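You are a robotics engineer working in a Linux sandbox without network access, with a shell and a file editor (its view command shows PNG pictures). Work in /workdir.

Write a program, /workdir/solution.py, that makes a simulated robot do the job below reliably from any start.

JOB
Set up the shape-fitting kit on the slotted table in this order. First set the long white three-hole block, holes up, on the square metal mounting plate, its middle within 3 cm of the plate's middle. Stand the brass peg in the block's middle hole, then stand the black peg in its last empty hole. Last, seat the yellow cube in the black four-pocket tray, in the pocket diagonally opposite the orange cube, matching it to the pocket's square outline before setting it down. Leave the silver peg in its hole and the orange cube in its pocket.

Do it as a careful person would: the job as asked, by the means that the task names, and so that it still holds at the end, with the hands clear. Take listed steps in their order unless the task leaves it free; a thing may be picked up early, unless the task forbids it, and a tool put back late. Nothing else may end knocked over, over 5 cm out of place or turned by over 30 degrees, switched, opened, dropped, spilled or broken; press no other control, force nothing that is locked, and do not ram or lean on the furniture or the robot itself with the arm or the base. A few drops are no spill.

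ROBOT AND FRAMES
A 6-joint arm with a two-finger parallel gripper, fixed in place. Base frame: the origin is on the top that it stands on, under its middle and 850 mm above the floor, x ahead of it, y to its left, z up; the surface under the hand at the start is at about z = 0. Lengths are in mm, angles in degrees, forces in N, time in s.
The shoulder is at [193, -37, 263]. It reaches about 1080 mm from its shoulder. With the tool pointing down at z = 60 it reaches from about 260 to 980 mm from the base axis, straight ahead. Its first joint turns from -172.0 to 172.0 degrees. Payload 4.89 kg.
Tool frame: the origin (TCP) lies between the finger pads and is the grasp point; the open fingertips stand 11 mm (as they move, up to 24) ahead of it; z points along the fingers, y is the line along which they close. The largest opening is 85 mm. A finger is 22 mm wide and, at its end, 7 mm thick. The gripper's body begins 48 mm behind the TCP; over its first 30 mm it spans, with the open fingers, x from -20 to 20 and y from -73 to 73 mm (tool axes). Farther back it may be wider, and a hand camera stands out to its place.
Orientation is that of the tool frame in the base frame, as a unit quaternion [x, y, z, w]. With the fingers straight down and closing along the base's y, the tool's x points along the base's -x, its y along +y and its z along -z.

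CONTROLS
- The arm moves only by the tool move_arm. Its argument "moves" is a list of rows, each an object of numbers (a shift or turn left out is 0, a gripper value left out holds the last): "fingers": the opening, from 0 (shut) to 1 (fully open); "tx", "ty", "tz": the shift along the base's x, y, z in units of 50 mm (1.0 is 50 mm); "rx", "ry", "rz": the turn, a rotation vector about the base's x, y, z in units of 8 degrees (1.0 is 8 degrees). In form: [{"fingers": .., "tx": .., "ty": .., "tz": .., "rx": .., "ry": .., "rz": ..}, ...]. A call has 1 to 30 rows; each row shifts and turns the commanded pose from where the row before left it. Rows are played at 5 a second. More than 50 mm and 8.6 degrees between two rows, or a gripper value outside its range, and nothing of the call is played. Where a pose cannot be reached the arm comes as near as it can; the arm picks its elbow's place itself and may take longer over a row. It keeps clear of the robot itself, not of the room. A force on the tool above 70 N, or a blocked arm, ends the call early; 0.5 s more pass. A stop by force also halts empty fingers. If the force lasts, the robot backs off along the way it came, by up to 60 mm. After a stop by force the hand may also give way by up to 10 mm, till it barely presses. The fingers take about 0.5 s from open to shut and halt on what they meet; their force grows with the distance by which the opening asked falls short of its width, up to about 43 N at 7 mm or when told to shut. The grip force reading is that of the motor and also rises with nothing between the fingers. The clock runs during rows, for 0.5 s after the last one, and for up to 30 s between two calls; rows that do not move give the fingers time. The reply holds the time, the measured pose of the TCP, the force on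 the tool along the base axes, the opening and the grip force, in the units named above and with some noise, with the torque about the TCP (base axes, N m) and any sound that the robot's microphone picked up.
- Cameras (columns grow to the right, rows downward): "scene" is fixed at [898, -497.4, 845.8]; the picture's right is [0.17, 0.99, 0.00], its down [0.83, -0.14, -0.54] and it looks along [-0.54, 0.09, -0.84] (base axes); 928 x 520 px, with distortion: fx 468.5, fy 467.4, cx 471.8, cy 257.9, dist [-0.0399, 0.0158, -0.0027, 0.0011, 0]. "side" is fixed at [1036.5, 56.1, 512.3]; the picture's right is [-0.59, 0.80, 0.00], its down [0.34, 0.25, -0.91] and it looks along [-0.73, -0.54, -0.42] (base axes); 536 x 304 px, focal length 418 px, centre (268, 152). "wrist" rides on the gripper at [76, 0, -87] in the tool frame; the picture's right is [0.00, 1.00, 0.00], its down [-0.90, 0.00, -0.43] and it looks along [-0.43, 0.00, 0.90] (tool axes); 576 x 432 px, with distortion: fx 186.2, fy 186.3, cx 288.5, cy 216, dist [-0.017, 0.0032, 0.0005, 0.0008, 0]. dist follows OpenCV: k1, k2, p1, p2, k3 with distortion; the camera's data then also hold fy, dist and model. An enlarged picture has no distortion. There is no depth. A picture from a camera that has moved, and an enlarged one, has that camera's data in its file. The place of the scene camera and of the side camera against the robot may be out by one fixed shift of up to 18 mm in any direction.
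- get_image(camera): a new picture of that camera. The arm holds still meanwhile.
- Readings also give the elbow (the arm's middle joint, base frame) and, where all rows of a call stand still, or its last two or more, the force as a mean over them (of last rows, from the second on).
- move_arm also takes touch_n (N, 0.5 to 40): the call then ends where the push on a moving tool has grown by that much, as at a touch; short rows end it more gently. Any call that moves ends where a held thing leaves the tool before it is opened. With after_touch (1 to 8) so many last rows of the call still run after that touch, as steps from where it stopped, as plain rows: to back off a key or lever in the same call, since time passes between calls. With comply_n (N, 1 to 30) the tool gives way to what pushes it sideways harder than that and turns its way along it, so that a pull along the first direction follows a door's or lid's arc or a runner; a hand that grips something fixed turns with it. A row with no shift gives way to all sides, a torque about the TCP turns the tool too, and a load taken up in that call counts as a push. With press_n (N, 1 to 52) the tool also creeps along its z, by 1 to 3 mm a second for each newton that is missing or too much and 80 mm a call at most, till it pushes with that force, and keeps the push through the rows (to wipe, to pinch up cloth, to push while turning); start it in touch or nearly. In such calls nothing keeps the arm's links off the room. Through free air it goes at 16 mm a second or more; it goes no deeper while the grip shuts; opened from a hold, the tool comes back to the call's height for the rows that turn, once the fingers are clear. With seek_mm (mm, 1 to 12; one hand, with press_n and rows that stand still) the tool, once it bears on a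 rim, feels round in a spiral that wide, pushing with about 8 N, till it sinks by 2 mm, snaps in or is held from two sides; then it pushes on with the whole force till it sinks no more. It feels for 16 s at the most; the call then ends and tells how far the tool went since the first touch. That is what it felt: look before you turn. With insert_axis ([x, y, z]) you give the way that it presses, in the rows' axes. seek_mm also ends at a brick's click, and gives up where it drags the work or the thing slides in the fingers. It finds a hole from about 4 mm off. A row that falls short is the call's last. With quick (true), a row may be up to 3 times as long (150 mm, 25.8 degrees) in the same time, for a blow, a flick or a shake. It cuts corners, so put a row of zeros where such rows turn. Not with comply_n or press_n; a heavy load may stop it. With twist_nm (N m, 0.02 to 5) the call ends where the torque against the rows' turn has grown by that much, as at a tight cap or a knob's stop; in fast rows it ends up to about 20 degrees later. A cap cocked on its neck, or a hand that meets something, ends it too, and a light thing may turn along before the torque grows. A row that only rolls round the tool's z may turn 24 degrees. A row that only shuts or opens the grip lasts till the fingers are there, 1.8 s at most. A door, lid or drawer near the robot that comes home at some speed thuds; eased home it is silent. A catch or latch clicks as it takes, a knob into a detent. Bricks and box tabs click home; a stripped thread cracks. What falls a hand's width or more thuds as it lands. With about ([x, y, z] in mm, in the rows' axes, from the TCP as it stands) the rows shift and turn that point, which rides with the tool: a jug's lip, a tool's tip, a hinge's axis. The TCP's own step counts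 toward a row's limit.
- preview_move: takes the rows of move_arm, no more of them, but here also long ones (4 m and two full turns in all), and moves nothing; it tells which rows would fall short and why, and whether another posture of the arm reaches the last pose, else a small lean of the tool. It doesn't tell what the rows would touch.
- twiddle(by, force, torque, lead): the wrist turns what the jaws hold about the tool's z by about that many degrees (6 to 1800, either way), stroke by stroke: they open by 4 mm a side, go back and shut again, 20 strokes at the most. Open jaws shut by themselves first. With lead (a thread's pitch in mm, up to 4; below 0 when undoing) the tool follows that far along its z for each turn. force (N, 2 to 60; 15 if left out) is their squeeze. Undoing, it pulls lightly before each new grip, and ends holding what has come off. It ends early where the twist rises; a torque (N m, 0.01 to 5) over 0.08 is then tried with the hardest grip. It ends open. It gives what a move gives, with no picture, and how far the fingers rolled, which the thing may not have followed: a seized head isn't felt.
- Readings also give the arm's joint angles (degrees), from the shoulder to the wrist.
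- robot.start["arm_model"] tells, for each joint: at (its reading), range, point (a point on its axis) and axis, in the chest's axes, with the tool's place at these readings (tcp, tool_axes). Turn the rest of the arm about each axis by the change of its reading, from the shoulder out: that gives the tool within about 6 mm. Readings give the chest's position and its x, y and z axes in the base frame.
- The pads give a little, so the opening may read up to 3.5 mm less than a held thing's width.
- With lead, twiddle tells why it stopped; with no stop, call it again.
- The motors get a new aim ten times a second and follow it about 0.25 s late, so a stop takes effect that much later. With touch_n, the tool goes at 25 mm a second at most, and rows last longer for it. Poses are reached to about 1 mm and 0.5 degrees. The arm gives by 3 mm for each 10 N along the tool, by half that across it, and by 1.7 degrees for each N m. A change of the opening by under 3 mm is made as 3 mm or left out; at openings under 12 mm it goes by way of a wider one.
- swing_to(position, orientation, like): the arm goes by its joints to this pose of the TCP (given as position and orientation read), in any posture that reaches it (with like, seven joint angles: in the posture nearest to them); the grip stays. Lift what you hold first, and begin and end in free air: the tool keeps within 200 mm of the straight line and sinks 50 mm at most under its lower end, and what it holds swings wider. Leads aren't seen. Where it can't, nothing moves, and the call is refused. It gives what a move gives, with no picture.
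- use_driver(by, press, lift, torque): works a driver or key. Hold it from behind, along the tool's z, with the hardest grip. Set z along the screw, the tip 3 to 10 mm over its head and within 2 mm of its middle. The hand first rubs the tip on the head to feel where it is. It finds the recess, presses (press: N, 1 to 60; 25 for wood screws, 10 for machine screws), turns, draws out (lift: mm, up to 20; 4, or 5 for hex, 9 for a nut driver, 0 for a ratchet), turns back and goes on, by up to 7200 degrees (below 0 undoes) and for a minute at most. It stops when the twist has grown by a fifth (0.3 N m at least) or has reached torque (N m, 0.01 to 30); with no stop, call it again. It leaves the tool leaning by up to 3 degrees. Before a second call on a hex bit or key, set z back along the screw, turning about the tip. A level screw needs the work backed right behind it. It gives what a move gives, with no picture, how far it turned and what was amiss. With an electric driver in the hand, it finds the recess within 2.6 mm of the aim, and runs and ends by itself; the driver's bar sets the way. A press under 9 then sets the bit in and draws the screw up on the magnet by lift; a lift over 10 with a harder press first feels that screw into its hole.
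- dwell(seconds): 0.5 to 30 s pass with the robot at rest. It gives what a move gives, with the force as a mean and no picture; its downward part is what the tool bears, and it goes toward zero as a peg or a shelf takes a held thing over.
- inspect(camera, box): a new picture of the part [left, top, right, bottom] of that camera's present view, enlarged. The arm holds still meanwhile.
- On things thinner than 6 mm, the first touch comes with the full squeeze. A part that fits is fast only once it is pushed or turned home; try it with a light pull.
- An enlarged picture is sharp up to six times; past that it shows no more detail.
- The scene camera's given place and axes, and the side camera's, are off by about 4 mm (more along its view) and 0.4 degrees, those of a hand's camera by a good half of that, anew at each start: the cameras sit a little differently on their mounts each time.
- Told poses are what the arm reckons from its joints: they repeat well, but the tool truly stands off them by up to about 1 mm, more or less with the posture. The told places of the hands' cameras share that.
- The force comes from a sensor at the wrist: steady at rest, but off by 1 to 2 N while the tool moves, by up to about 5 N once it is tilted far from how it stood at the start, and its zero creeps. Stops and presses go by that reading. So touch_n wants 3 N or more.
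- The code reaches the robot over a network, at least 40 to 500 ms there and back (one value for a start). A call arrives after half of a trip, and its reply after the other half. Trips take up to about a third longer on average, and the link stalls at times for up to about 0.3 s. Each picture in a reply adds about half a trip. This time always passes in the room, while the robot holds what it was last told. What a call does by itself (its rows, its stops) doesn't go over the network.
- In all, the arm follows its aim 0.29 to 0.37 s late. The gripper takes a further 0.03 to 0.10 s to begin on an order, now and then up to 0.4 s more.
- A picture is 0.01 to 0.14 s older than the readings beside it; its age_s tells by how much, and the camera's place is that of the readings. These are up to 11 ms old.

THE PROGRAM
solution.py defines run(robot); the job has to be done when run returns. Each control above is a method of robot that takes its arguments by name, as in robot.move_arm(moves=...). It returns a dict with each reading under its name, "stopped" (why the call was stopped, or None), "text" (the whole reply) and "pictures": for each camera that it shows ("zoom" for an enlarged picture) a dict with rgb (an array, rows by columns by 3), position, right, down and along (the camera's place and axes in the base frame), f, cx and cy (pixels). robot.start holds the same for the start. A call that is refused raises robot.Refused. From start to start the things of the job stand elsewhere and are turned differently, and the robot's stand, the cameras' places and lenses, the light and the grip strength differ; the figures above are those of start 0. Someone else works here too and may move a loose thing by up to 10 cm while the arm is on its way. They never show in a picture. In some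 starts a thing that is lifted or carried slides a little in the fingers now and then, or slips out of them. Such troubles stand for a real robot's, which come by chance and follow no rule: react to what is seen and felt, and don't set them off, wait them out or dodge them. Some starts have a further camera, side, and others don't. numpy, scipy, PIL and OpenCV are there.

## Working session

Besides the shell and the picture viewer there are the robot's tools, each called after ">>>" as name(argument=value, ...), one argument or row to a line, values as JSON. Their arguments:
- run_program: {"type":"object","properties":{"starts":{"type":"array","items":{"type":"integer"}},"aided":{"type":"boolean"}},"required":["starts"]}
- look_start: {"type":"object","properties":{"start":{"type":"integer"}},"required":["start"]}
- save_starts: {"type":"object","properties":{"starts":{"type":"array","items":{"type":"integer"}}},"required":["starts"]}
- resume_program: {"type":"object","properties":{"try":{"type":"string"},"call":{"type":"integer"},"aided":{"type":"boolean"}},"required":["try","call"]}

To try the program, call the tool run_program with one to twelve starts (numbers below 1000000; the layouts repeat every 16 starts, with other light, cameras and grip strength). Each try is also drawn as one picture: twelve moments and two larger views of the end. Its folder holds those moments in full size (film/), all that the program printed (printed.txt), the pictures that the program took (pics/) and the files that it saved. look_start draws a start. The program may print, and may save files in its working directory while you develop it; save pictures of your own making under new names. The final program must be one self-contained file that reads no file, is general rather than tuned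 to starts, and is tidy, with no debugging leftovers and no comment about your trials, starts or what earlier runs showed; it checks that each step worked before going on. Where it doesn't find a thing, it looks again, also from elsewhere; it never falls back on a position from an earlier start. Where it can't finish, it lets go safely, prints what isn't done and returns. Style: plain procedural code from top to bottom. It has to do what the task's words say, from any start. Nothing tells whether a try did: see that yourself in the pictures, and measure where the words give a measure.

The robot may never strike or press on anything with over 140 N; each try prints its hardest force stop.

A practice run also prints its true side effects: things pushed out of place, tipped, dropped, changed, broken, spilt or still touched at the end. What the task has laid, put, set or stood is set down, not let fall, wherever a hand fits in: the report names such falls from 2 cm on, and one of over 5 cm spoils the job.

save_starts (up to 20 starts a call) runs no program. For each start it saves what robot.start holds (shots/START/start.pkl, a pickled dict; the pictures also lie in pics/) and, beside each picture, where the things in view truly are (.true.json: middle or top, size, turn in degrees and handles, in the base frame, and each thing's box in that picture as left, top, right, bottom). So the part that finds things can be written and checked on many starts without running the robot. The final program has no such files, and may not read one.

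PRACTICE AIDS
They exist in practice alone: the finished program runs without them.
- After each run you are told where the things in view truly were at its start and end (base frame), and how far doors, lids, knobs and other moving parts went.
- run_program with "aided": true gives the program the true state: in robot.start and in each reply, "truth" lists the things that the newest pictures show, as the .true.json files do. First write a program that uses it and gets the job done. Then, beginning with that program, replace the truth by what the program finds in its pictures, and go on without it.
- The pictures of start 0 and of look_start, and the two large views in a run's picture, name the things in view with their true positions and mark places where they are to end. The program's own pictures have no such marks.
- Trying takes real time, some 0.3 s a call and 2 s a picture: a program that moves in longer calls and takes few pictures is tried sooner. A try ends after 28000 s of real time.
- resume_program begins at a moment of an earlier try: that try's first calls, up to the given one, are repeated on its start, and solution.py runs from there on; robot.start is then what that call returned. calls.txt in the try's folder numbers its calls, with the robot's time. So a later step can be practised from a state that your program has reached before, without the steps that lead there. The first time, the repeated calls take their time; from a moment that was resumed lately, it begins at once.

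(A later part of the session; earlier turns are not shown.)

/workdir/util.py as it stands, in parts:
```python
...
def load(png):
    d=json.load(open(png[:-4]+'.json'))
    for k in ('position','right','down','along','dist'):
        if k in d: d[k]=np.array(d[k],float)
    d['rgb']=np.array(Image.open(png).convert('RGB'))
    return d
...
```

View /workdir/pics/a.png

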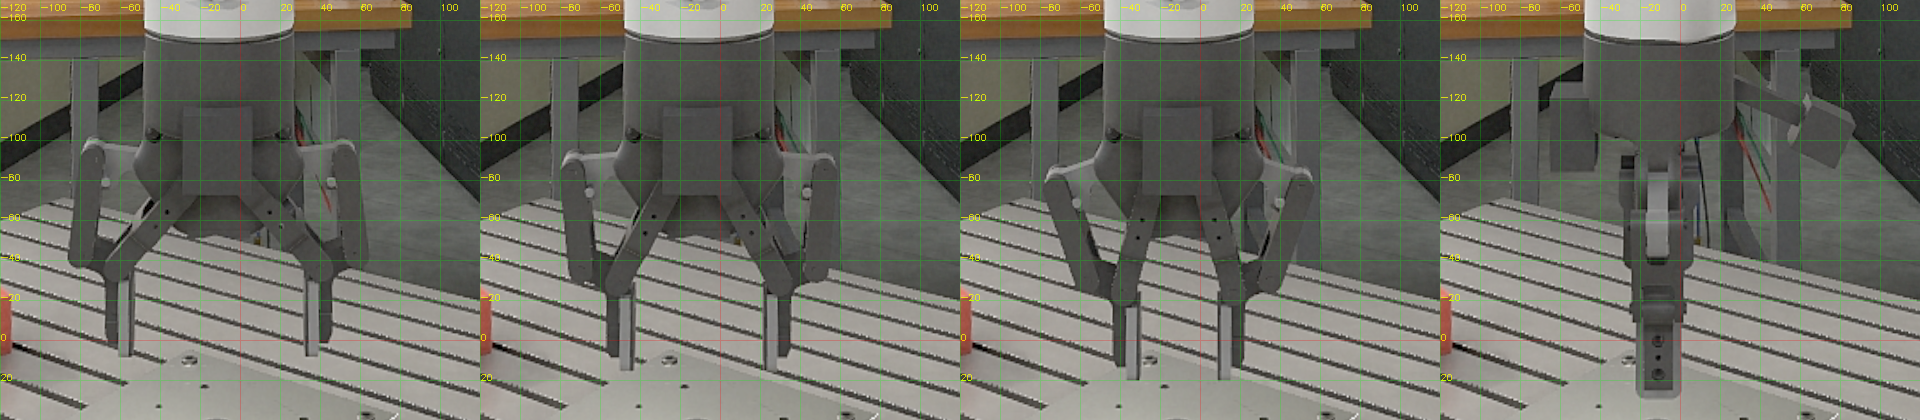

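View /workdir/pics/b.png

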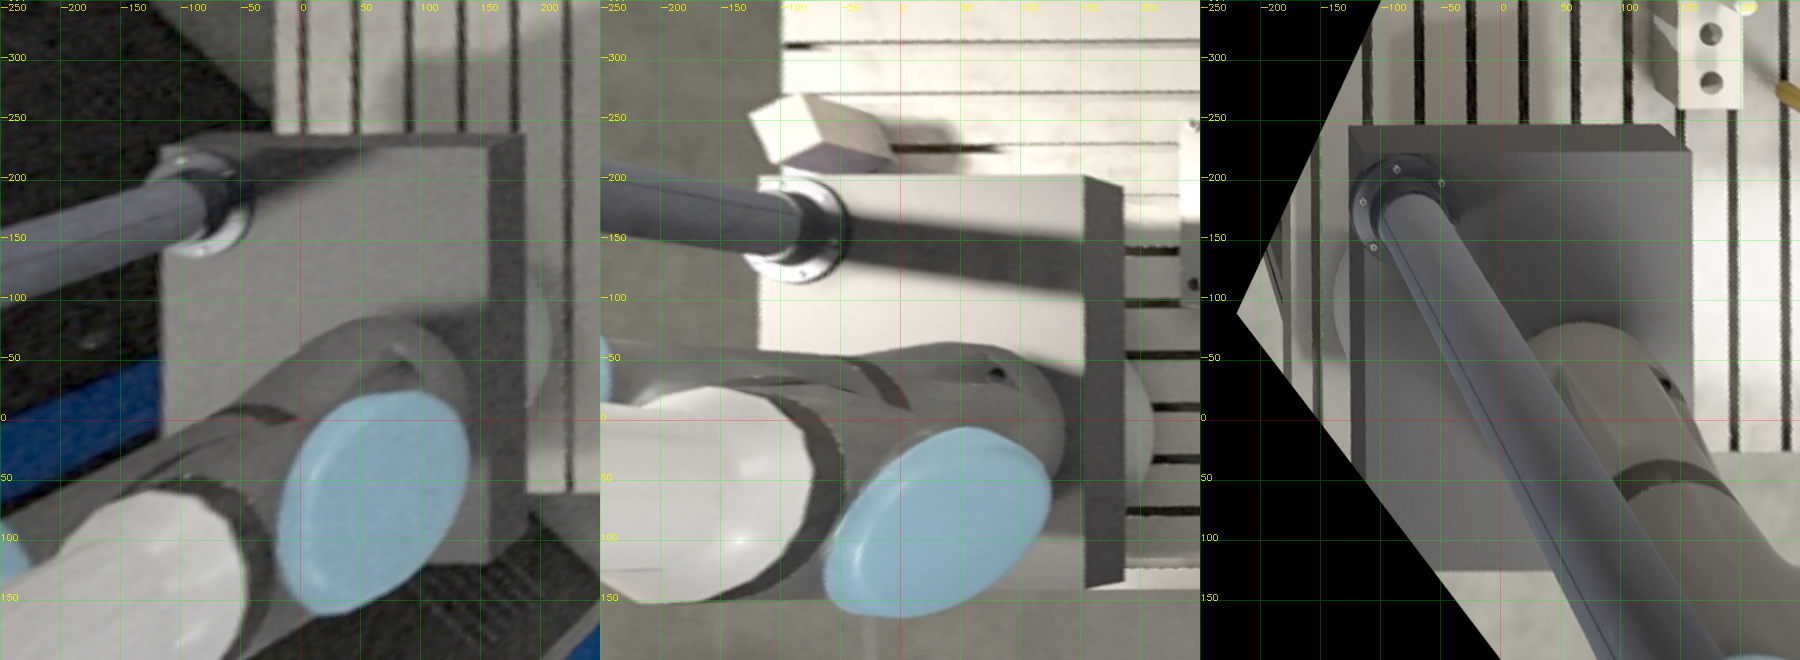

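```bash
cd /workdir; cat > solution.py <<'EOF'
import numpy as np, pickle, time
from scipy.spatial.transform import Rotation as Rot
AX=np.array([60.,0.])
def wrap(a,period=360.): return (a+period/2)%period-period/2
def ori(yaw,tilt): return (Rot.from_euler('ZY',[yaw,180-tilt],degrees=True)).as_matrix()
def unit(a): return np.array([np.cos(np.radians(a)),np.sin(np.radians(a)),0.])
def tip(g): return 24-57+np.sqrt(57**2-(g/2-6)**2)
def arm(pose):
    R=ori(*pose[3:]); W=pose[:3]-242*R[:,2]-[60,0,263]
    phi=np.degrees(np.arctan2(W[1],W[0])-np.arcsin(min(1,133.3/np.hypot(W[0],W[1]))))
    a=np.cross(R[:,2],unit(phi+90)); a/=np.linalg.norm(a); w=W-100*a
    return np.hypot(w@unit(phi),w[2]), np.degrees(np.arctan2(np.cross(a,-R[:,0])@R[:,2],-a@R[:,0]))
def bearing(p): return np.degrees(np.arctan2(p[1],p[0]-60))
def gpts(g):
    t=tip(g); out=[]
    for x0,x1,y0,y1,z in [(-11,11,g/2,g/2+7,t),(-11,11,g/2,g/2+14,t-8),(-14,14,g/2,g/2+14,t-30),(-20,20,g/2,g/2+33,t-42),(-20,20,0,g/2+33,-48),(-20,20,0,75,-75),(-57,100,0,18,-82),(-38,38,0,38,-100),(-57,100,0,18,-130)]:
        X,Y=np.meshgrid(np.linspace(x0,x1,2+int((x1-x0)/10)),np.linspace(y0,y1,2+int((y1-y0)/10)))
        for s in (1,-1): out.append(np.c_[X.ravel(),s*Y.ravel(),np.full(X.size,z)])
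    return np.vstack(out)
def clear(pose,g,obs):
    P=pose[:3]+gpts(g)@ori(*pose[3:]).T; best=99
    for x,y,yaw,a,b,h in obs:
        d=P-[x,y,0]; q=np.c_[abs(d@unit(yaw))-a/2,abs(d@unit(yaw+90))-b/2,d[:,2]-h]
        best=min(best,(np.linalg.norm(np.maximum(q,0),axis=1)+np.minimum(q.max(1),0)).min())
    return best
def run(robot):
    st=robot.start; S=dict(pose=np.array(st['position']+[0,0.]),r=st); T={}; f=open('log.txt','w'); shots=[]
    def log(*a): print(*a,file=f,flush=True)
    def upd(r):
        for t in r.get('truth',[]):
            if 'centre' in t or 'top' in t:
                c=np.array(t.get('centre',t.get('top')),float)
                if t['name'] in T and t['name'] in ('peg block','brass peg','plastic peg','yellow cube','cube pallet',"pallet's back right pocket") and t['name']!=S.get('held') and np.abs(T[t['name']]['c']-c).max()>2: log('   MOVED',t['name'],T[t['name']]['c'],c,t.get('yaw'),t.get('tilt'),'tcp',S['r']['position'])
                T[t['name']]=dict(t,c=c)
    upd(st)
    def pic(tag,box=None):
        r=robot.inspect(camera='wrist',box=box) if box else robot.get_image(camera='wrist'); upd(r)
        shots.append(dict(tag=tag,cam=r['pictures']['zoom' if box else 'wrist'],truth=dict(T),reading={k:S['r'][k] for k in ('position','orientation','finger_gap')}))
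        return shots[-1]['cam']
    def zoom(tag,p,size):
        R=ori(*S['pose'][3:]); d=R.T@(np.array(p)-S['pose'][:3])-[76,0,-87]; z=d@[-.43,0,.903]
        u=288+186*d[1]/z; v=216+186*(d@[-.903,0,-.43])/z; h=max(36,186*size/2/z)
        return pic(tag,[int(max(0,u-h*4/3)),int(max(0,v-h)),int(min(576,u+h*4/3)),int(min(432,v+h))])
    def play(path,g=None,**kw):
        rows=[]; q=S['pose']
        for p in path:
            d=(p[:3]-q[:3])/50; rv=np.degrees(Rot.from_matrix(ori(*p[3:])@ori(*q[3:]).T).as_rotvec())/8
            rows.append(dict(zip(('tx','ty','tz','rx','ry','rz'),map(float,np.r_[d,rv])))); q=p
            if g is not None: rows[-1]['fingers']=g/85
        for i in range(0,len(rows),30):
            r=S['r']=robot.move_arm(moves=rows[i:i+30],**kw); upd(r)
            if r['stopped']:
                k=int(np.argmin([np.linalg.norm(p[:3]-r['position']) for p in path])); S['pose']=np.r_[r['position'],path[k][3:]]
                if 'as was asked' not in r['stopped']: log('   STOP',r['text'].replace('\n',' | '))
                return r
        S['pose']=np.array(path[-1])
        if 'sound' in r['text'] or 'hear' in r['text']: log('  SOUND',r['text'].replace('\n',' | '))
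        if np.linalg.norm(S['pose'][:3]-r['position'])>3: log('   SHORT',S['pose'],r['position'])
        return r
    def line(p,step=35,g=None,**kw):
        p=np.array(p,float); q=S['pose']; n=int(max(1,np.ceil(np.linalg.norm(p[:3]-q[:3])/step),np.ceil(np.abs(p[3:]-q[3:]).sum()/7)))
        return play([q+(p-q)*(i+1)/n for i in range(n)],g,**kw)
    def arc(p,z):
        p=np.array(p,float); p[3]=bearing(p)-10+wrap(p[3]-bearing(p)+10); q=S['pose']
        def pol(a): return np.array([np.hypot(a[0]-60,a[1]),bearing(a),max(z,a[2]),a[3],a[4]])
        a,b=pol(q),pol(p); n=int(max(np.abs(b-a)@[1/35,max(a[0],b[0])/57/35,1/35,0,0],np.abs(b-a)[3:].sum()/7))+1
        path=[np.r_[q[:2],h,q[3:]] for h in np.linspace(q[2],a[2],2+int((a[2]-q[2])/30))[1:]]
        for i in range(n):
            c=a+(b-a)*(i+1)/n; path.append(np.r_[AX+c[0]*unit(c[1])[:2],c[2:]])
        path+=[np.r_[p[:2],h,p[3:]] for h in np.linspace(b[2],p[2],2+int((b[2]-p[2])/30))[1:]]
        return play(path)
    def grip(g):
        return play([S['pose']]*3,g)
    def up(p,dz): return np.array(p,float)+[0,0,dz,0,0]
    sc=st['pictures']['scene']; mid=sc['position']-sc['along']*sc['position'][2]/sc['along'][2]
    b0=bearing(T["pallet's back right pocket"]['c']); log('bearing',b0,bearing(mid),mid)
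    for r_,z,tl,bs in [(470,380,0,(-48,-24,0,24,48)),(740,300,12,(45,27,9,-9,-27,-45))]:
        for b in bs:
            arc(np.r_[AX+r_*unit(b0+b)[:2],z,b0+b,tl],300); pic('survey')
    pl=T['mounting plate']; py=pl['yaw']
    def rel(dx,dy): return (pl['c']+unit(py-90)*dx+unit(py)*dy)[:2]
    def obstacles(skip):
        o=[(18,-48,0,280,350,100),(*rel(455,380),py,130,200,152),(*pl['c'][:2],py,200,200,15)]
        o+=[(*rel(a,b),py,14,14,20) for a in (-80,80) for b in (-80,80)]
        for n,t in T.items():
            if n!=skip and ('cube' in n or n.endswith(' peg') or n=='peg block'): o.append((*t['c'][:2],t['yaw'],*t['size'][:2],t['foot_top_z'][1]))
        return o
    def choose(cands,g,skip):
        obs=obstacles(skip); best=None
        for p,cost in cands:
            p=np.array(p,float); (d,j),(d2,_)=arm(p),arm(up(p,130))
            if max(d,d2)>805 or abs(j)>160: continue
            c=clear(p,g,obs); s=min(c,15)-cost-abs(j)/90-abs(p[4])/5
            if best is None or s>best[0]: best=s,p,c
        log('  chose',np.round(best[1],1),'clear',round(best[2],1)); return best[1]
    for k,(dy,z) in enumerate([(-70,200),(0,140),(90,200)]):
        y=bearing(pl['c'])+180+dy
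        if abs(arm(np.r_[pl['c'][:2],z,y,0])[1])>160: y+=40
        arc(np.r_[pl['c'][:2]+30*unit(y)[:2],z,y,0],230); zoom('plate',pl['c'],260)
    def pick(name,cands,g,size):
        for att in range(4):
            c0=T[name]['c'].copy(); p=choose(cands(),g,name); log('pick',name,c0)
            if arc(up(p,130),230)['stopped']: continue
            p[3]=S['pose'][3]; grip(g); zoom(name+' high',c0,size*1.5)
            line(up(p,65)); zoom(name+' low',c0,size)
            if np.abs(T[name]['c']-c0).max()>2: continue
            r=line(p,10,touch_n=5); zoom(name+' at',c0,size)
            if r['stopped'] or np.abs(T[name]['c']-c0).max()>2: line(up(p,130)); continue
            S['held']=name; r=grip(0); log('  grip',r['finger_gap'],r['grip_force'],r['ft_force'],r['torque'])
            r=line(up(p,130),20); zoom(name+' held',S['pose'][:3]+c0-p[:3],size)
            log('  lifted',r['finger_gap'],r['ft_force'],r['torque'],'offset',T[name]['c']-r['position'],c0-p[:3],T[name]['tilt'],T[name]['yaw'])
            if r['finger_gap']>10: return p
            log('  LOST',T[name]); S['held']=None; pic('lost'); grip(85)
            if T[name]['tilt']%90>5 or (T[name]['tilt']>5 and 'cube' not in name): return None
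    def place(name,cands,g,size,gap):
        p=choose(cands(),g,name); r=arc(up(p,90),230); p[3]=S['pose'][3]
        zoom(name+' over',p[:3]-[0,0,40],180)
        log('  carried',r['finger_gap'],r['ft_force'],r['torque'],'offset',T[name]['c']-r['position'],T[name]['tilt'],T[name]['yaw'])
        if r['finger_gap']<10 or r['stopped']: log('  LOST',T[name]); S['held']=None; pic('lost'); return False
        p2=choose(cands(),g,name); p2[3]=p[3]+wrap(p2[3]-p[3]); p=p2; line(up(p,90)); r=line(up(p,gap+6))
        zoom(name+' near',p[:3]-[0,0,20],size); log('  near',np.round(np.array(r['position'])-p[:3],1),T[name]['c'],T[name]['tilt'])
        r=line(up(p,-5),3,touch_n=4); log('  down',np.round(np.array(r['position'])-p[:3],1),r['ft_force'],T[name]['c'],T[name]['tilt'])
        if r['position'][2]-p[2]>gap/2+3:
            r=S['r']=robot.move_arm(moves=[dict(tx=0)]*5,press_n=8,seek_mm=4,insert_axis=[0,0,-1]); upd(r); log('  SEEK',r['text'].replace('\n',' | ')); S['pose'][:3]=r['position']
        grip(g); S['held']=None; line(up(S['pose'],110)); zoom(name+' done',T[name]['c'],180); log('  placed',T[name]['c'],T[name]['tilt'],T[name]['yaw']); return True
    def job():
        B='peg block'
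        p=pick(B,lambda:[(np.r_[T[B]['c'][:2]+s*unit(T[B]['yaw'])[:2],z,T[B]['yaw']+y,0],abs(s+6)/5+(z-24)/3) for s in range(-12,36,6) for z in (24,30,37) for y in (0,180)],74,170)
        if p is None: return
        off=np.array(S['r']['position'])-T[B]['c']
        if not place(B,lambda:[(np.r_[pl['c']+[0,0,15]+off,p[3:]],0)],74,170,0): return
        for name,hole in (('brass peg',"peg block's middle hole"),('plastic peg',"peg block's right hole")):
            p=pick(name,lambda:[(np.r_[T[name]['c'][:2],53,y,t],0) for y in range(0,360,15) for t in (0,10,20)],45,90)
            if p is None: return
            def cands():
                y=T[B]['yaw']+180; off=Rot.from_euler('z',y-S['pose'][3],degrees=True).apply(np.array(S['r']['position'])-T[name]['c'])
                return [(np.r_[T[hole]['c']+[0,0,30]+off,y,p[4]],0)]
            if not place(name,cands,34,110,25): return
        C='yellow cube'; P="pallet's back right pocket"
        p=pick(C,lambda:[(np.r_[T[C]['c'][:2],z,T[C]['yaw']+y,t],0) for y in range(0,360,90) for t,z in ((0,42),(15,43),(25,44),(35,44),(45,44))],72,110)
        if p is None: return
        def cands():
            out=[]
            for k in range(4):
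                y=S['pose'][3]+T[P]['yaw']-T[C]['yaw']+90*k; off=Rot.from_euler('z',y-S['pose'][3],degrees=True).apply(np.array(S['r']['position'])-T[C]['c'])
                out.append((np.r_[T[P]['c']+[0,0,25]+off,y,p[4]],0))
            return out
        place(C,cands,62,170,14)
    try: job()
    finally: pickle.dump(shots,open('shots.pkl','wb'))
EOF
python3 -c "
import pickle
for s in range(16):
    m=pickle.load(open(f'shots/{s}/start.pkl','rb')); print(m['arm_model']['point'][0], m['chest position'], m['arm_model']['range'][-1], end='; ')
"
```

```text
[60.0, 0.0, 0.0] [-0.0, 0.0, 263.2] [-175.0, 175.0]; [60.0, 0.0, 0.0] [0.0, -0.0, 263.3] [-175.0, 175.0]; [60.0, 0.0, 0.0] [-0.1, -0.0, 263.1] [-175.0, 175.0]; [60.0, 0.0, 0.0] [0.0, 0.1, 262.8] [-175.0, 175.0]; [60.0, 0.0, 0.0] [-0.0, -0.1, 263.1] [-175.0, 175.0]; [60.0, 0.0, 0.0] [-0.1, 0.1, 263.1] [-175.0, 175.0]; [60.0, 0.0, 0.0] [-0.1, 0.0, 263.1] [-175.0, 175.0]; [60.0, 0.0, 0.0] [0.1, 0.0, 263.0] [-175.0, 175.0]; [60.0, 0.0, 0.0] [-0.2, -0.0, 263.1] [-175.0, 175.0]; [60.0, 0.0, 0.0] [0.0, 0.0, 263.1] [-175.0, 175.0]; [60.0, 0.0, 0.0] [0.0, -0.2, 263.0] [-175.0, 175.0]; [60.0, 0.0, 0.0] [-0.0, 0.1, 263.1] [-175.0, 175.0]; [60.0, 0.0, 0.0] [0.0, 0.1, 263.2] [-175.0, 175.0]; [60.0, 0.0, 0.0] [0.1, 0.1, 262.9] [-175.0, 175.0]; [60.0, 0.0, 0.0] [0.0, 0.1, 263.1] [-175.0, 175.0]; [60.0, 0.0, 0.0] [-0.1, -0.0, 262.9] [-175.0, 175.0]; 
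```

>>> run_program(
  starts=[0,3],
  aided=true,
)

```text
start 0: the program ran to its end; ended at 197 s after 118 calls; force stops 0; side effects: none; picture: runs/005_start0/film.png
truly, at the start (base frame, mm): peg block middle [278.0, -364.0, 15.0], turned 90.0 degrees; mounting plate top [215.0, -551.0, 15.0], turned 90.0 degrees; brass peg middle [325.0, -200.0, 30.0], turned 90.0 degrees; peg block's middle hole top [278.0, -364.0, 5.0], turned 90.0 degrees; plastic peg middle [653.0, -449.0, 30.0], turned -37.0 degrees; peg block's right hole top [278.0, -319.0, 5.0], turned 90.0 degrees; yellow cube middle [724.0, -532.0, 25.0], turned -13.0 degrees; pallet's back right pocket top [516.0, -520.0, 4.0], turned 90.0 degrees; aluminium peg middle [278.0, -409.0, 35.0], turned 90.0 degrees; red cube middle [202.0, -824.0, 25.0], turned 68.0 degrees
truly, at the end (base frame, mm): peg block middle [214.0, -549.0, 30.0], turned 90.0 degrees; mounting plate top [215.0, -551.0, 15.0], turned 90.0 degrees; brass peg middle [214.0, -549.0, 50.0], turned 66.0 degrees; peg block's middle hole top [214.0, -549.0, 20.0], turned 90.0 degrees; plastic peg middle [213.0, -504.0, 50.0], turned -82.0 degrees; peg block's right hole top [214.0, -504.0, 20.0], turned 90.0 degrees; yellow cube middle [516.0, -520.0, 29.0], turned -90.0 degrees; pallet's back right pocket top [516.0, -520.0, 4.0], turned 90.0 degrees; orange cube middle [575.0, -579.0, 29.0], turned 90.0 degrees; cube pallet middle [545.0, -550.0, 9.0], turned 90.0 degrees; aluminium peg middle [214.0, -594.0, 50.0], turned 90.0 degrees; socket screw middle [654.0, -201.0, 104.0], turned 95.0 degrees; drilled aluminium bar middle [829.0, -554.0, 6.0], turned 90.0 degrees; blue cube middle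 [575.0, -849.0, 25.0], turned 93.0 degrees; socket screw middle [610.0, -176.0, 104.0], turned 173.0 degrees; hopper lid middle [653.0, -171.0, 148.0], turned to -0.0 degrees (shut 0.0, open 110.0)
truly, parts that move: feeder power switch turns from -12 (shut) to 12 (open) degrees: -12 at the start, -12 to -12 on the way, -12 at the end; hopper lid turns from 0 (shut) to 110 (open) degrees: -0 at the start, -0 to -0 on the way, -0 at the end

start 3: the program ran to its end; ended at 97 s after 60 calls; force stops 0; side effects: none; picture: runs/005_start3/film.png
truly, at the start (base frame, mm): peg block middle [586.0, 99.0, 15.0], turned 135.0 degrees; mounting plate top [542.0, -238.0, 15.0], turned 135.0 degrees; brass peg middle [371.0, 88.0, 30.0], turned 135.0 degrees; peg block's middle hole top [586.0, 99.0, 5.0], turned 135.0 degrees; plastic peg middle [486.0, 139.0, 30.0], turned -107.0 degrees; peg block's right hole top [555.0, 131.0, 5.0], turned 135.0 degrees; yellow cube middle [1033.0, -114.0, 25.0], turned -159.0 degrees; pallet's back right pocket top [733.0, -4.0, 4.0], turned 135.0 degrees; hopper lid middle [583.0, 340.0, 148.0], turned to -0.0 degrees (shut 0.0, open 110.0); socket screw middle [560.0, 352.0, 104.0], turned 170.0 degrees; feeder power switch middle [539.0, 268.0, 115.0], turned to -12.0 degrees (shut -12.0, open 12.0); socket screw middle [556.0, 306.0, 104.0], turned -142.0 degrees; socket screw middle [605.0, 320.0, 104.0], turned 140.0 degrees; feeder cord middle [442.0, 343.0, 14.0]; screw feeder middle [595.0, 353.0, 75.0], turned 135.0 degrees; feeder plug middle [539.0, 454.0, 29.0], turned 135.0 degrees
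truly, at the end (base frame, mm): peg block middle [542.0, -238.0, 30.0], turned 135.0 degrees; mounting plate top [542.0, -238.0, 15.0], turned 135.0 degrees; brass peg middle [387.0, 103.0, 10.0], turned 137.0 degrees; peg block's middle hole top [542.0, -238.0, 20.0], turned 135.0 degrees; plastic peg middle [486.0, 139.0, 30.0], turned -107.0 degrees; peg block's right hole top [510.0, -207.0, 20.0], turned 135.0 degrees; yellow cube middle [1033.0, -114.0, 25.0], turned -159.0 degrees; pallet's back right pocket top [733.0, -4.0, 4.0], turned 135.0 degrees; feeder power switch middle [539.0, 268.0, 115.0], turned to -12.0 degrees (shut -12.0, open 12.0); socket screw middle [556.0, 306.0, 104.0], turned -142.0 degrees; feeder cord middle [442.0, 343.0, 14.0]; hopper lid middle [583.0, 340.0, 148.0], turned to -0.0 degrees (shut 0.0, open 110.0); screw feeder middle [595.0, 353.0, 75.0], turned 135.0 degrees; feeder plug middle [539.0, 454.0, 29.0], turned 135.0 degrees; aluminium peg middle [573.0, -270.0, 50.0], turned 135.0 degrees; cube pallet middle [774.0, -4.0, 9.0], turned 135.0 degrees
truly, parts that move: hopper lid turns from 0 (shut) to 110 (open) degrees: -0 at the start, -0 to -0 on the way, -0 at the end; feeder power switch turns from -12 (shut) to 12 (open) degrees: -12 at the start, -12 to -12 on the way, -12 at the end
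```

```bash
cd /workdir; cut -c1-420 runs/005_start0/log.txt; echo; cut -c1-700 runs/005_start3/log.txt
```

```text
bearing -48.751729070525975 -53.75561806764273 [ 357.31698248 -405.57258968    0.        ]
  chose [ 278. -364.   24.  270.    0.] clear 16.6
pick peg block [ 278. -364.   15.]
  grip 60.1 42.7 [1.0, -0.4, 1.2] [-0.15, 0.05, 0.0]
  lifted 60.1 [0.7, 0.0, -4.0] [0.03, 0.09, -0.03] offset [ 0.1  0.3 -9.1] [ 0.  0. -9.] 0 90.0
  chose [ 214.9 -551.3   39.1  -90.     0. ] clear 9.3
  carried 60.1 [0.4, -0.4, -2.4] [0.08, 0.06, 0.0] offset [-0.3  0.2 -9.1] 0 90.0
  chose [ 214.9 -551.3   39.1  -90.     0. ] clear -7.5
  near [-1.5 -0.1  6.1] [ 213. -551.   31.] 1
  down [-1.6 -0.2  5.8] [-0.5, -0.4, -3.0] [ 213. -551.   31.] 1
  SEEK clock: 89.8 | position: [213.8, -549.9, 42.3] | orientation: [0.71, 0.705, 0.0, 0.001] | ft_force: [-2.2, -0.3, 4.9] | mean force: [0.05, 0.24, 4.42] | torque: [0.58, -0.15, 0.14] | finger_gap: 60.1 | grip_force: 43.3 | joint angles: [-88.0, 34.6, 0.0, 112.4, 147.1, 89.9, 2.4] | elbow: [75.1, -241.0, 613.0] | joints allow a turn about the tool's z of: [170.0, -170.0] | the tool went since the first touch: [0.5
  placed [ 214. -549.   30.] 0 90.0
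  chose [ 325. -200.   53.  300.    0.] clear 96.2
pick brass peg [ 325. -200.   30.]
  grip 19.5 43.0 [0.2, -0.5, 0.7] [0.09, 0.03, -0.02]
   STOP clock: 108.7 | position: [324.9, -199.8, 138.4] | orientation: [0.5, 0.866, 0.0, 0.0] | ft_force: [-0.3, 0.1, 0.1] | torque: [0.0, -0.04, -0.02] | finger_gap: 0.0 | grip_force: 34.1 | joint angles: [-60.9, -5.7, 0.0, 146.9, 141.2, 90.0, -0.9] | elbow: [45.9, 40.0, 686.1] | joints allow a turn about the tool's z of: [170.0, -170.0] | chest position: [-0.0, 0.0, 263.2] | chest axes: [[1.0, 0.0, 0.0], [0.0, 1.0,
  lifted 0.0 [-0.3, 0.1, 0.1] [0.0, -0.04, -0.02] offset [   1.1    0.8 -108.4] [  0.   0. -23.] 0 99.0
  LOST {'name': 'brass peg', 'centre': [326.0, -199.0, 30.0], 'size': [20.0, 20.0, 60.0], 'yaw': 99.0, 'tilt': 0, 'foot_top_z': [0.0, 60.0], 'c': array([ 326., -199.,   30.])}
  chose [ 326. -199.   53.  300.    0.] clear 97.2
pick brass peg [ 326. -199.   30.]
  grip 19.9 38.4 [0.7, -0.7, 0.4] [0.06, 0.07, 0.0]
  lifted 19.9 [0.2, 0.0, -2.0] [0.01, 0.02, -0.01] offset [  0.4  -0.7 -23.6] [  0.   0. -23.] 0 99.0
  chose [ 214.  -548.2   73.6  270.     0. ] clear 5.7
  carried 19.5 [-0.4, 0.4, -1.6] [-0.05, -0.05, 0.0] offset [  0.2  -0.6 -24.6] 0 66.0
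  chose [ 213.8 -548.4   74.6  270.     0. ] clear 6.7
  near [ 0.3  0.6 31.2] [ 214. -548.   82.] 0
  down [ 0.5  0.1 -0.4] [-0.5, 0.3, 0.9] [ 214. -549.   50.] 0
  placed [ 214. -549.   50.] 0 66.0
  chose [ 653. -449.   53.  315.    0.] clear 31.9
pick plastic peg [ 653. -449.   30.]
  grip 19.5 42.8 [-0.5, 0.1, 0.3] [-0.04, -0.06, -0.01]
  lifted 19.5 [0.1, 0.4, -0.9] [-0.04, 0.01, -0.02] offset [ -0.3  -0.1 -22.9] [  0.   0. -23.] 0 -37.0
  chose [ 214.3 -504.1   72.9  270.     0. ] clear 5.0
  carried 19.5 [-0.2, 0.5, 0.3] [-0.07, -0.02, 0.0] offset [ -0.2  -0.4 -22.9] 0 -82.0
  chose [ 214.2 -503.6   72.9  270.     0. ] clear 5.0
  near [-0.1  0.3 30.8] [ 214. -503.   81.] 0
  down [-0.7  0.1  0. ] [0.4, -0.2, 1.4] [ 213. -504.   50.] 0
  placed [ 213. -504.   50.] 0 -82.0
  chose [ 724. -532.   42.  -13.    0.] clear 78.3
pick yellow cube [ 724. -532.   25.]
  grip 50.0 42.6 [-0.5, 0.6, 0.5] [-0.08, -0.07, 0.0]
  lifted 50.0 [0.3, -0.4, -0.5] [0.07, 0.04, -0.01] offset [  0.2  -0.9 -16.4] [  0.   0. -17.] 0 -13.0
  chose [ 516.8 -519.6   45.4  270.     0. ] clear 9.2
  carried 50.0 [-0.2, 0.9, 0.0] [-0.11, -0.03, 0.0] offset [ -0.1  -0.5 -22.2] 0 -90.0
  chose [ 516.1 -519.5   51.2  270.     0. ] clear 15.0
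  near [ 0.1  0.  19.9] [ 516. -520.   48.] 0
  down [-0.1 -0.1  1. ] [0.2, 0.7, 1.1] [ 516. -520.   29.] 0
  placed [ 516. -520.   29.] 0 -90.0

bearing -0.3405355415015851 9.403690144912845 [692.20380623 104.70249499   0.        ]
  chose [586.  99.  24. 315.   0.] clear 16.1
pick peg block [586.  99.  15.]
  grip 60.0 27.7 [0.5, -0.5, 0.6] [-0.13, -0.14, 0.0]
  lifted 60.0 [0.1, -0.3, -3.8] [0.04, 0.03, -0.02] offset [  0.5   0.4 -10.6] [ 0.  0. -9.] 0 135.0
  chose [ 541.5 -238.4   40.6  -45.     0. ] clear 10.8
  carried 60.0 [0.2, 0.6, -2.7] [-0.08, 0.05, 0.0] offset [  0.2   0.4 -10.6] 0 135.0
  chose [ 541.5 -238.4   40.6  -45.     0. ] clear -7.4
  near [-0.1  0.6  8. ] [ 542. -238.   38.] 0
  down [-0.2 -0.1  0.3] [0.7, -0.5, -2.3] [ 542. -238.   30.] 0
  placed [ 542. -238.   30.] 0 135.0
  chose [371.  88.  53. 345.   0.] clear 70.2
pick brass peg [371.  88.  30.]
  grip 19.5 27.8 [0.4, -0.1, 3.3] [0.06, -0.02, -0.01]
   STOP clock: 94.6 | position: [370.8, 88.0, 146.1] | orientation: [0.128, 0.992, -0.001, -0.002] | ft_force: [0.1, -0.2, -0.1] | torque: [0.04, 0.02, -0.02] | finger_gap: 0.0 | grip_force: 21.3 | joint angles: [-8.7, -8.6, 0.0, 147.4, 138.6, 90.1, 6.1] | elbow: [-2.2, 16.0, 683.1] | joints allow a turn about the tool's z of: [170.0, -180.0] | chest position: [0.0, 0.1, 262.8] | chest axes: [[1.0, 0.0, 0.0], [0.0, 1.0, 0.0], [0.0, 0.0, 1.0]] | stopped in row 6: the held thing left the tool; the commanded pose is now the measured one
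  lifted 0.0 [0.1, -0.2, -0.1] [0.04, 0.02, -0.02] offset [  16.2   15.  -136.1] [  0.   0. -23.] 90 137.0
  LOST {'name': 'brass peg', 'centre': [387.0, 103.0, 10.0], 'size': [20.0, 20.0, 60.0], 'yaw': 137.0, 'tilt': 90, 'foot_top_z': [-2.0, 22.0], 'c': array([387., 103.,  10.])}
```

```bash
cd /workdir; python3 - <<'EOF'
s=open('solution.py').read()
s=s.replace("log('   STOP',r['text'].replace('\\n',' | '))","log('   STOP',r['clock'],r['position'],r['stopped'],[k for k in r if 'sound' in k or 'hear' in k])")
s=s.replace("log('  SEEK',r['text'].replace('\\n',' | '))","log('  SEEK',r['position'],r['ft_force'],r['stopped'],r['text'].split('z of:')[1].replace('\\n',' | ')[:400])")
s=s.replace("""            if p is None: return
            def cands():
                y=T[B]""","""            if p is None: lost(name); continue
            def cands():
                y=T[B]""")
s=s.replace("if not place(name,cands,34,110,25): return","if not place(name,cands,34,110,25): lost(name)")
s=s.replace("    def job():","""    def lost(name):
        grip(85); c=T[name]['c']; b=bearing(c); r=min(np.hypot(c[0]-60,c[1]),760)
        for db,dr in ((-10,0),(0,60),(10,0)):
            arc(np.r_[AX+max(380,r+dr)*unit(b+db)[:2],300,b+db,0],280); pic('search '+name)
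        arc(np.r_[AX+r*unit(b)[:2],150,b,0],230); zoom('lying '+name,T[name]['c'],140); log('  lies',T[name])
    def job():""")
s=s.replace("r=line(up(p,gap+6))","r=line(up(p,gap+12))").replace("r=line(up(p,-5),3,touch_n=4)","r=line(up(p,-5),3,touch_n=4) if not r['stopped'] else r")
s=s.replace("if r['position'][2]-p[2]>gap/2+3:","if gap and r['position'][2]-p[2]>gap/2+4:")
s=s.replace("obs=obstacles(skip); best=None","obs=obstacles(skip); best=None")
open('solution.py','w').write(s)
EOF
cp solution.py aided1.py
```

```text
(no output)
```

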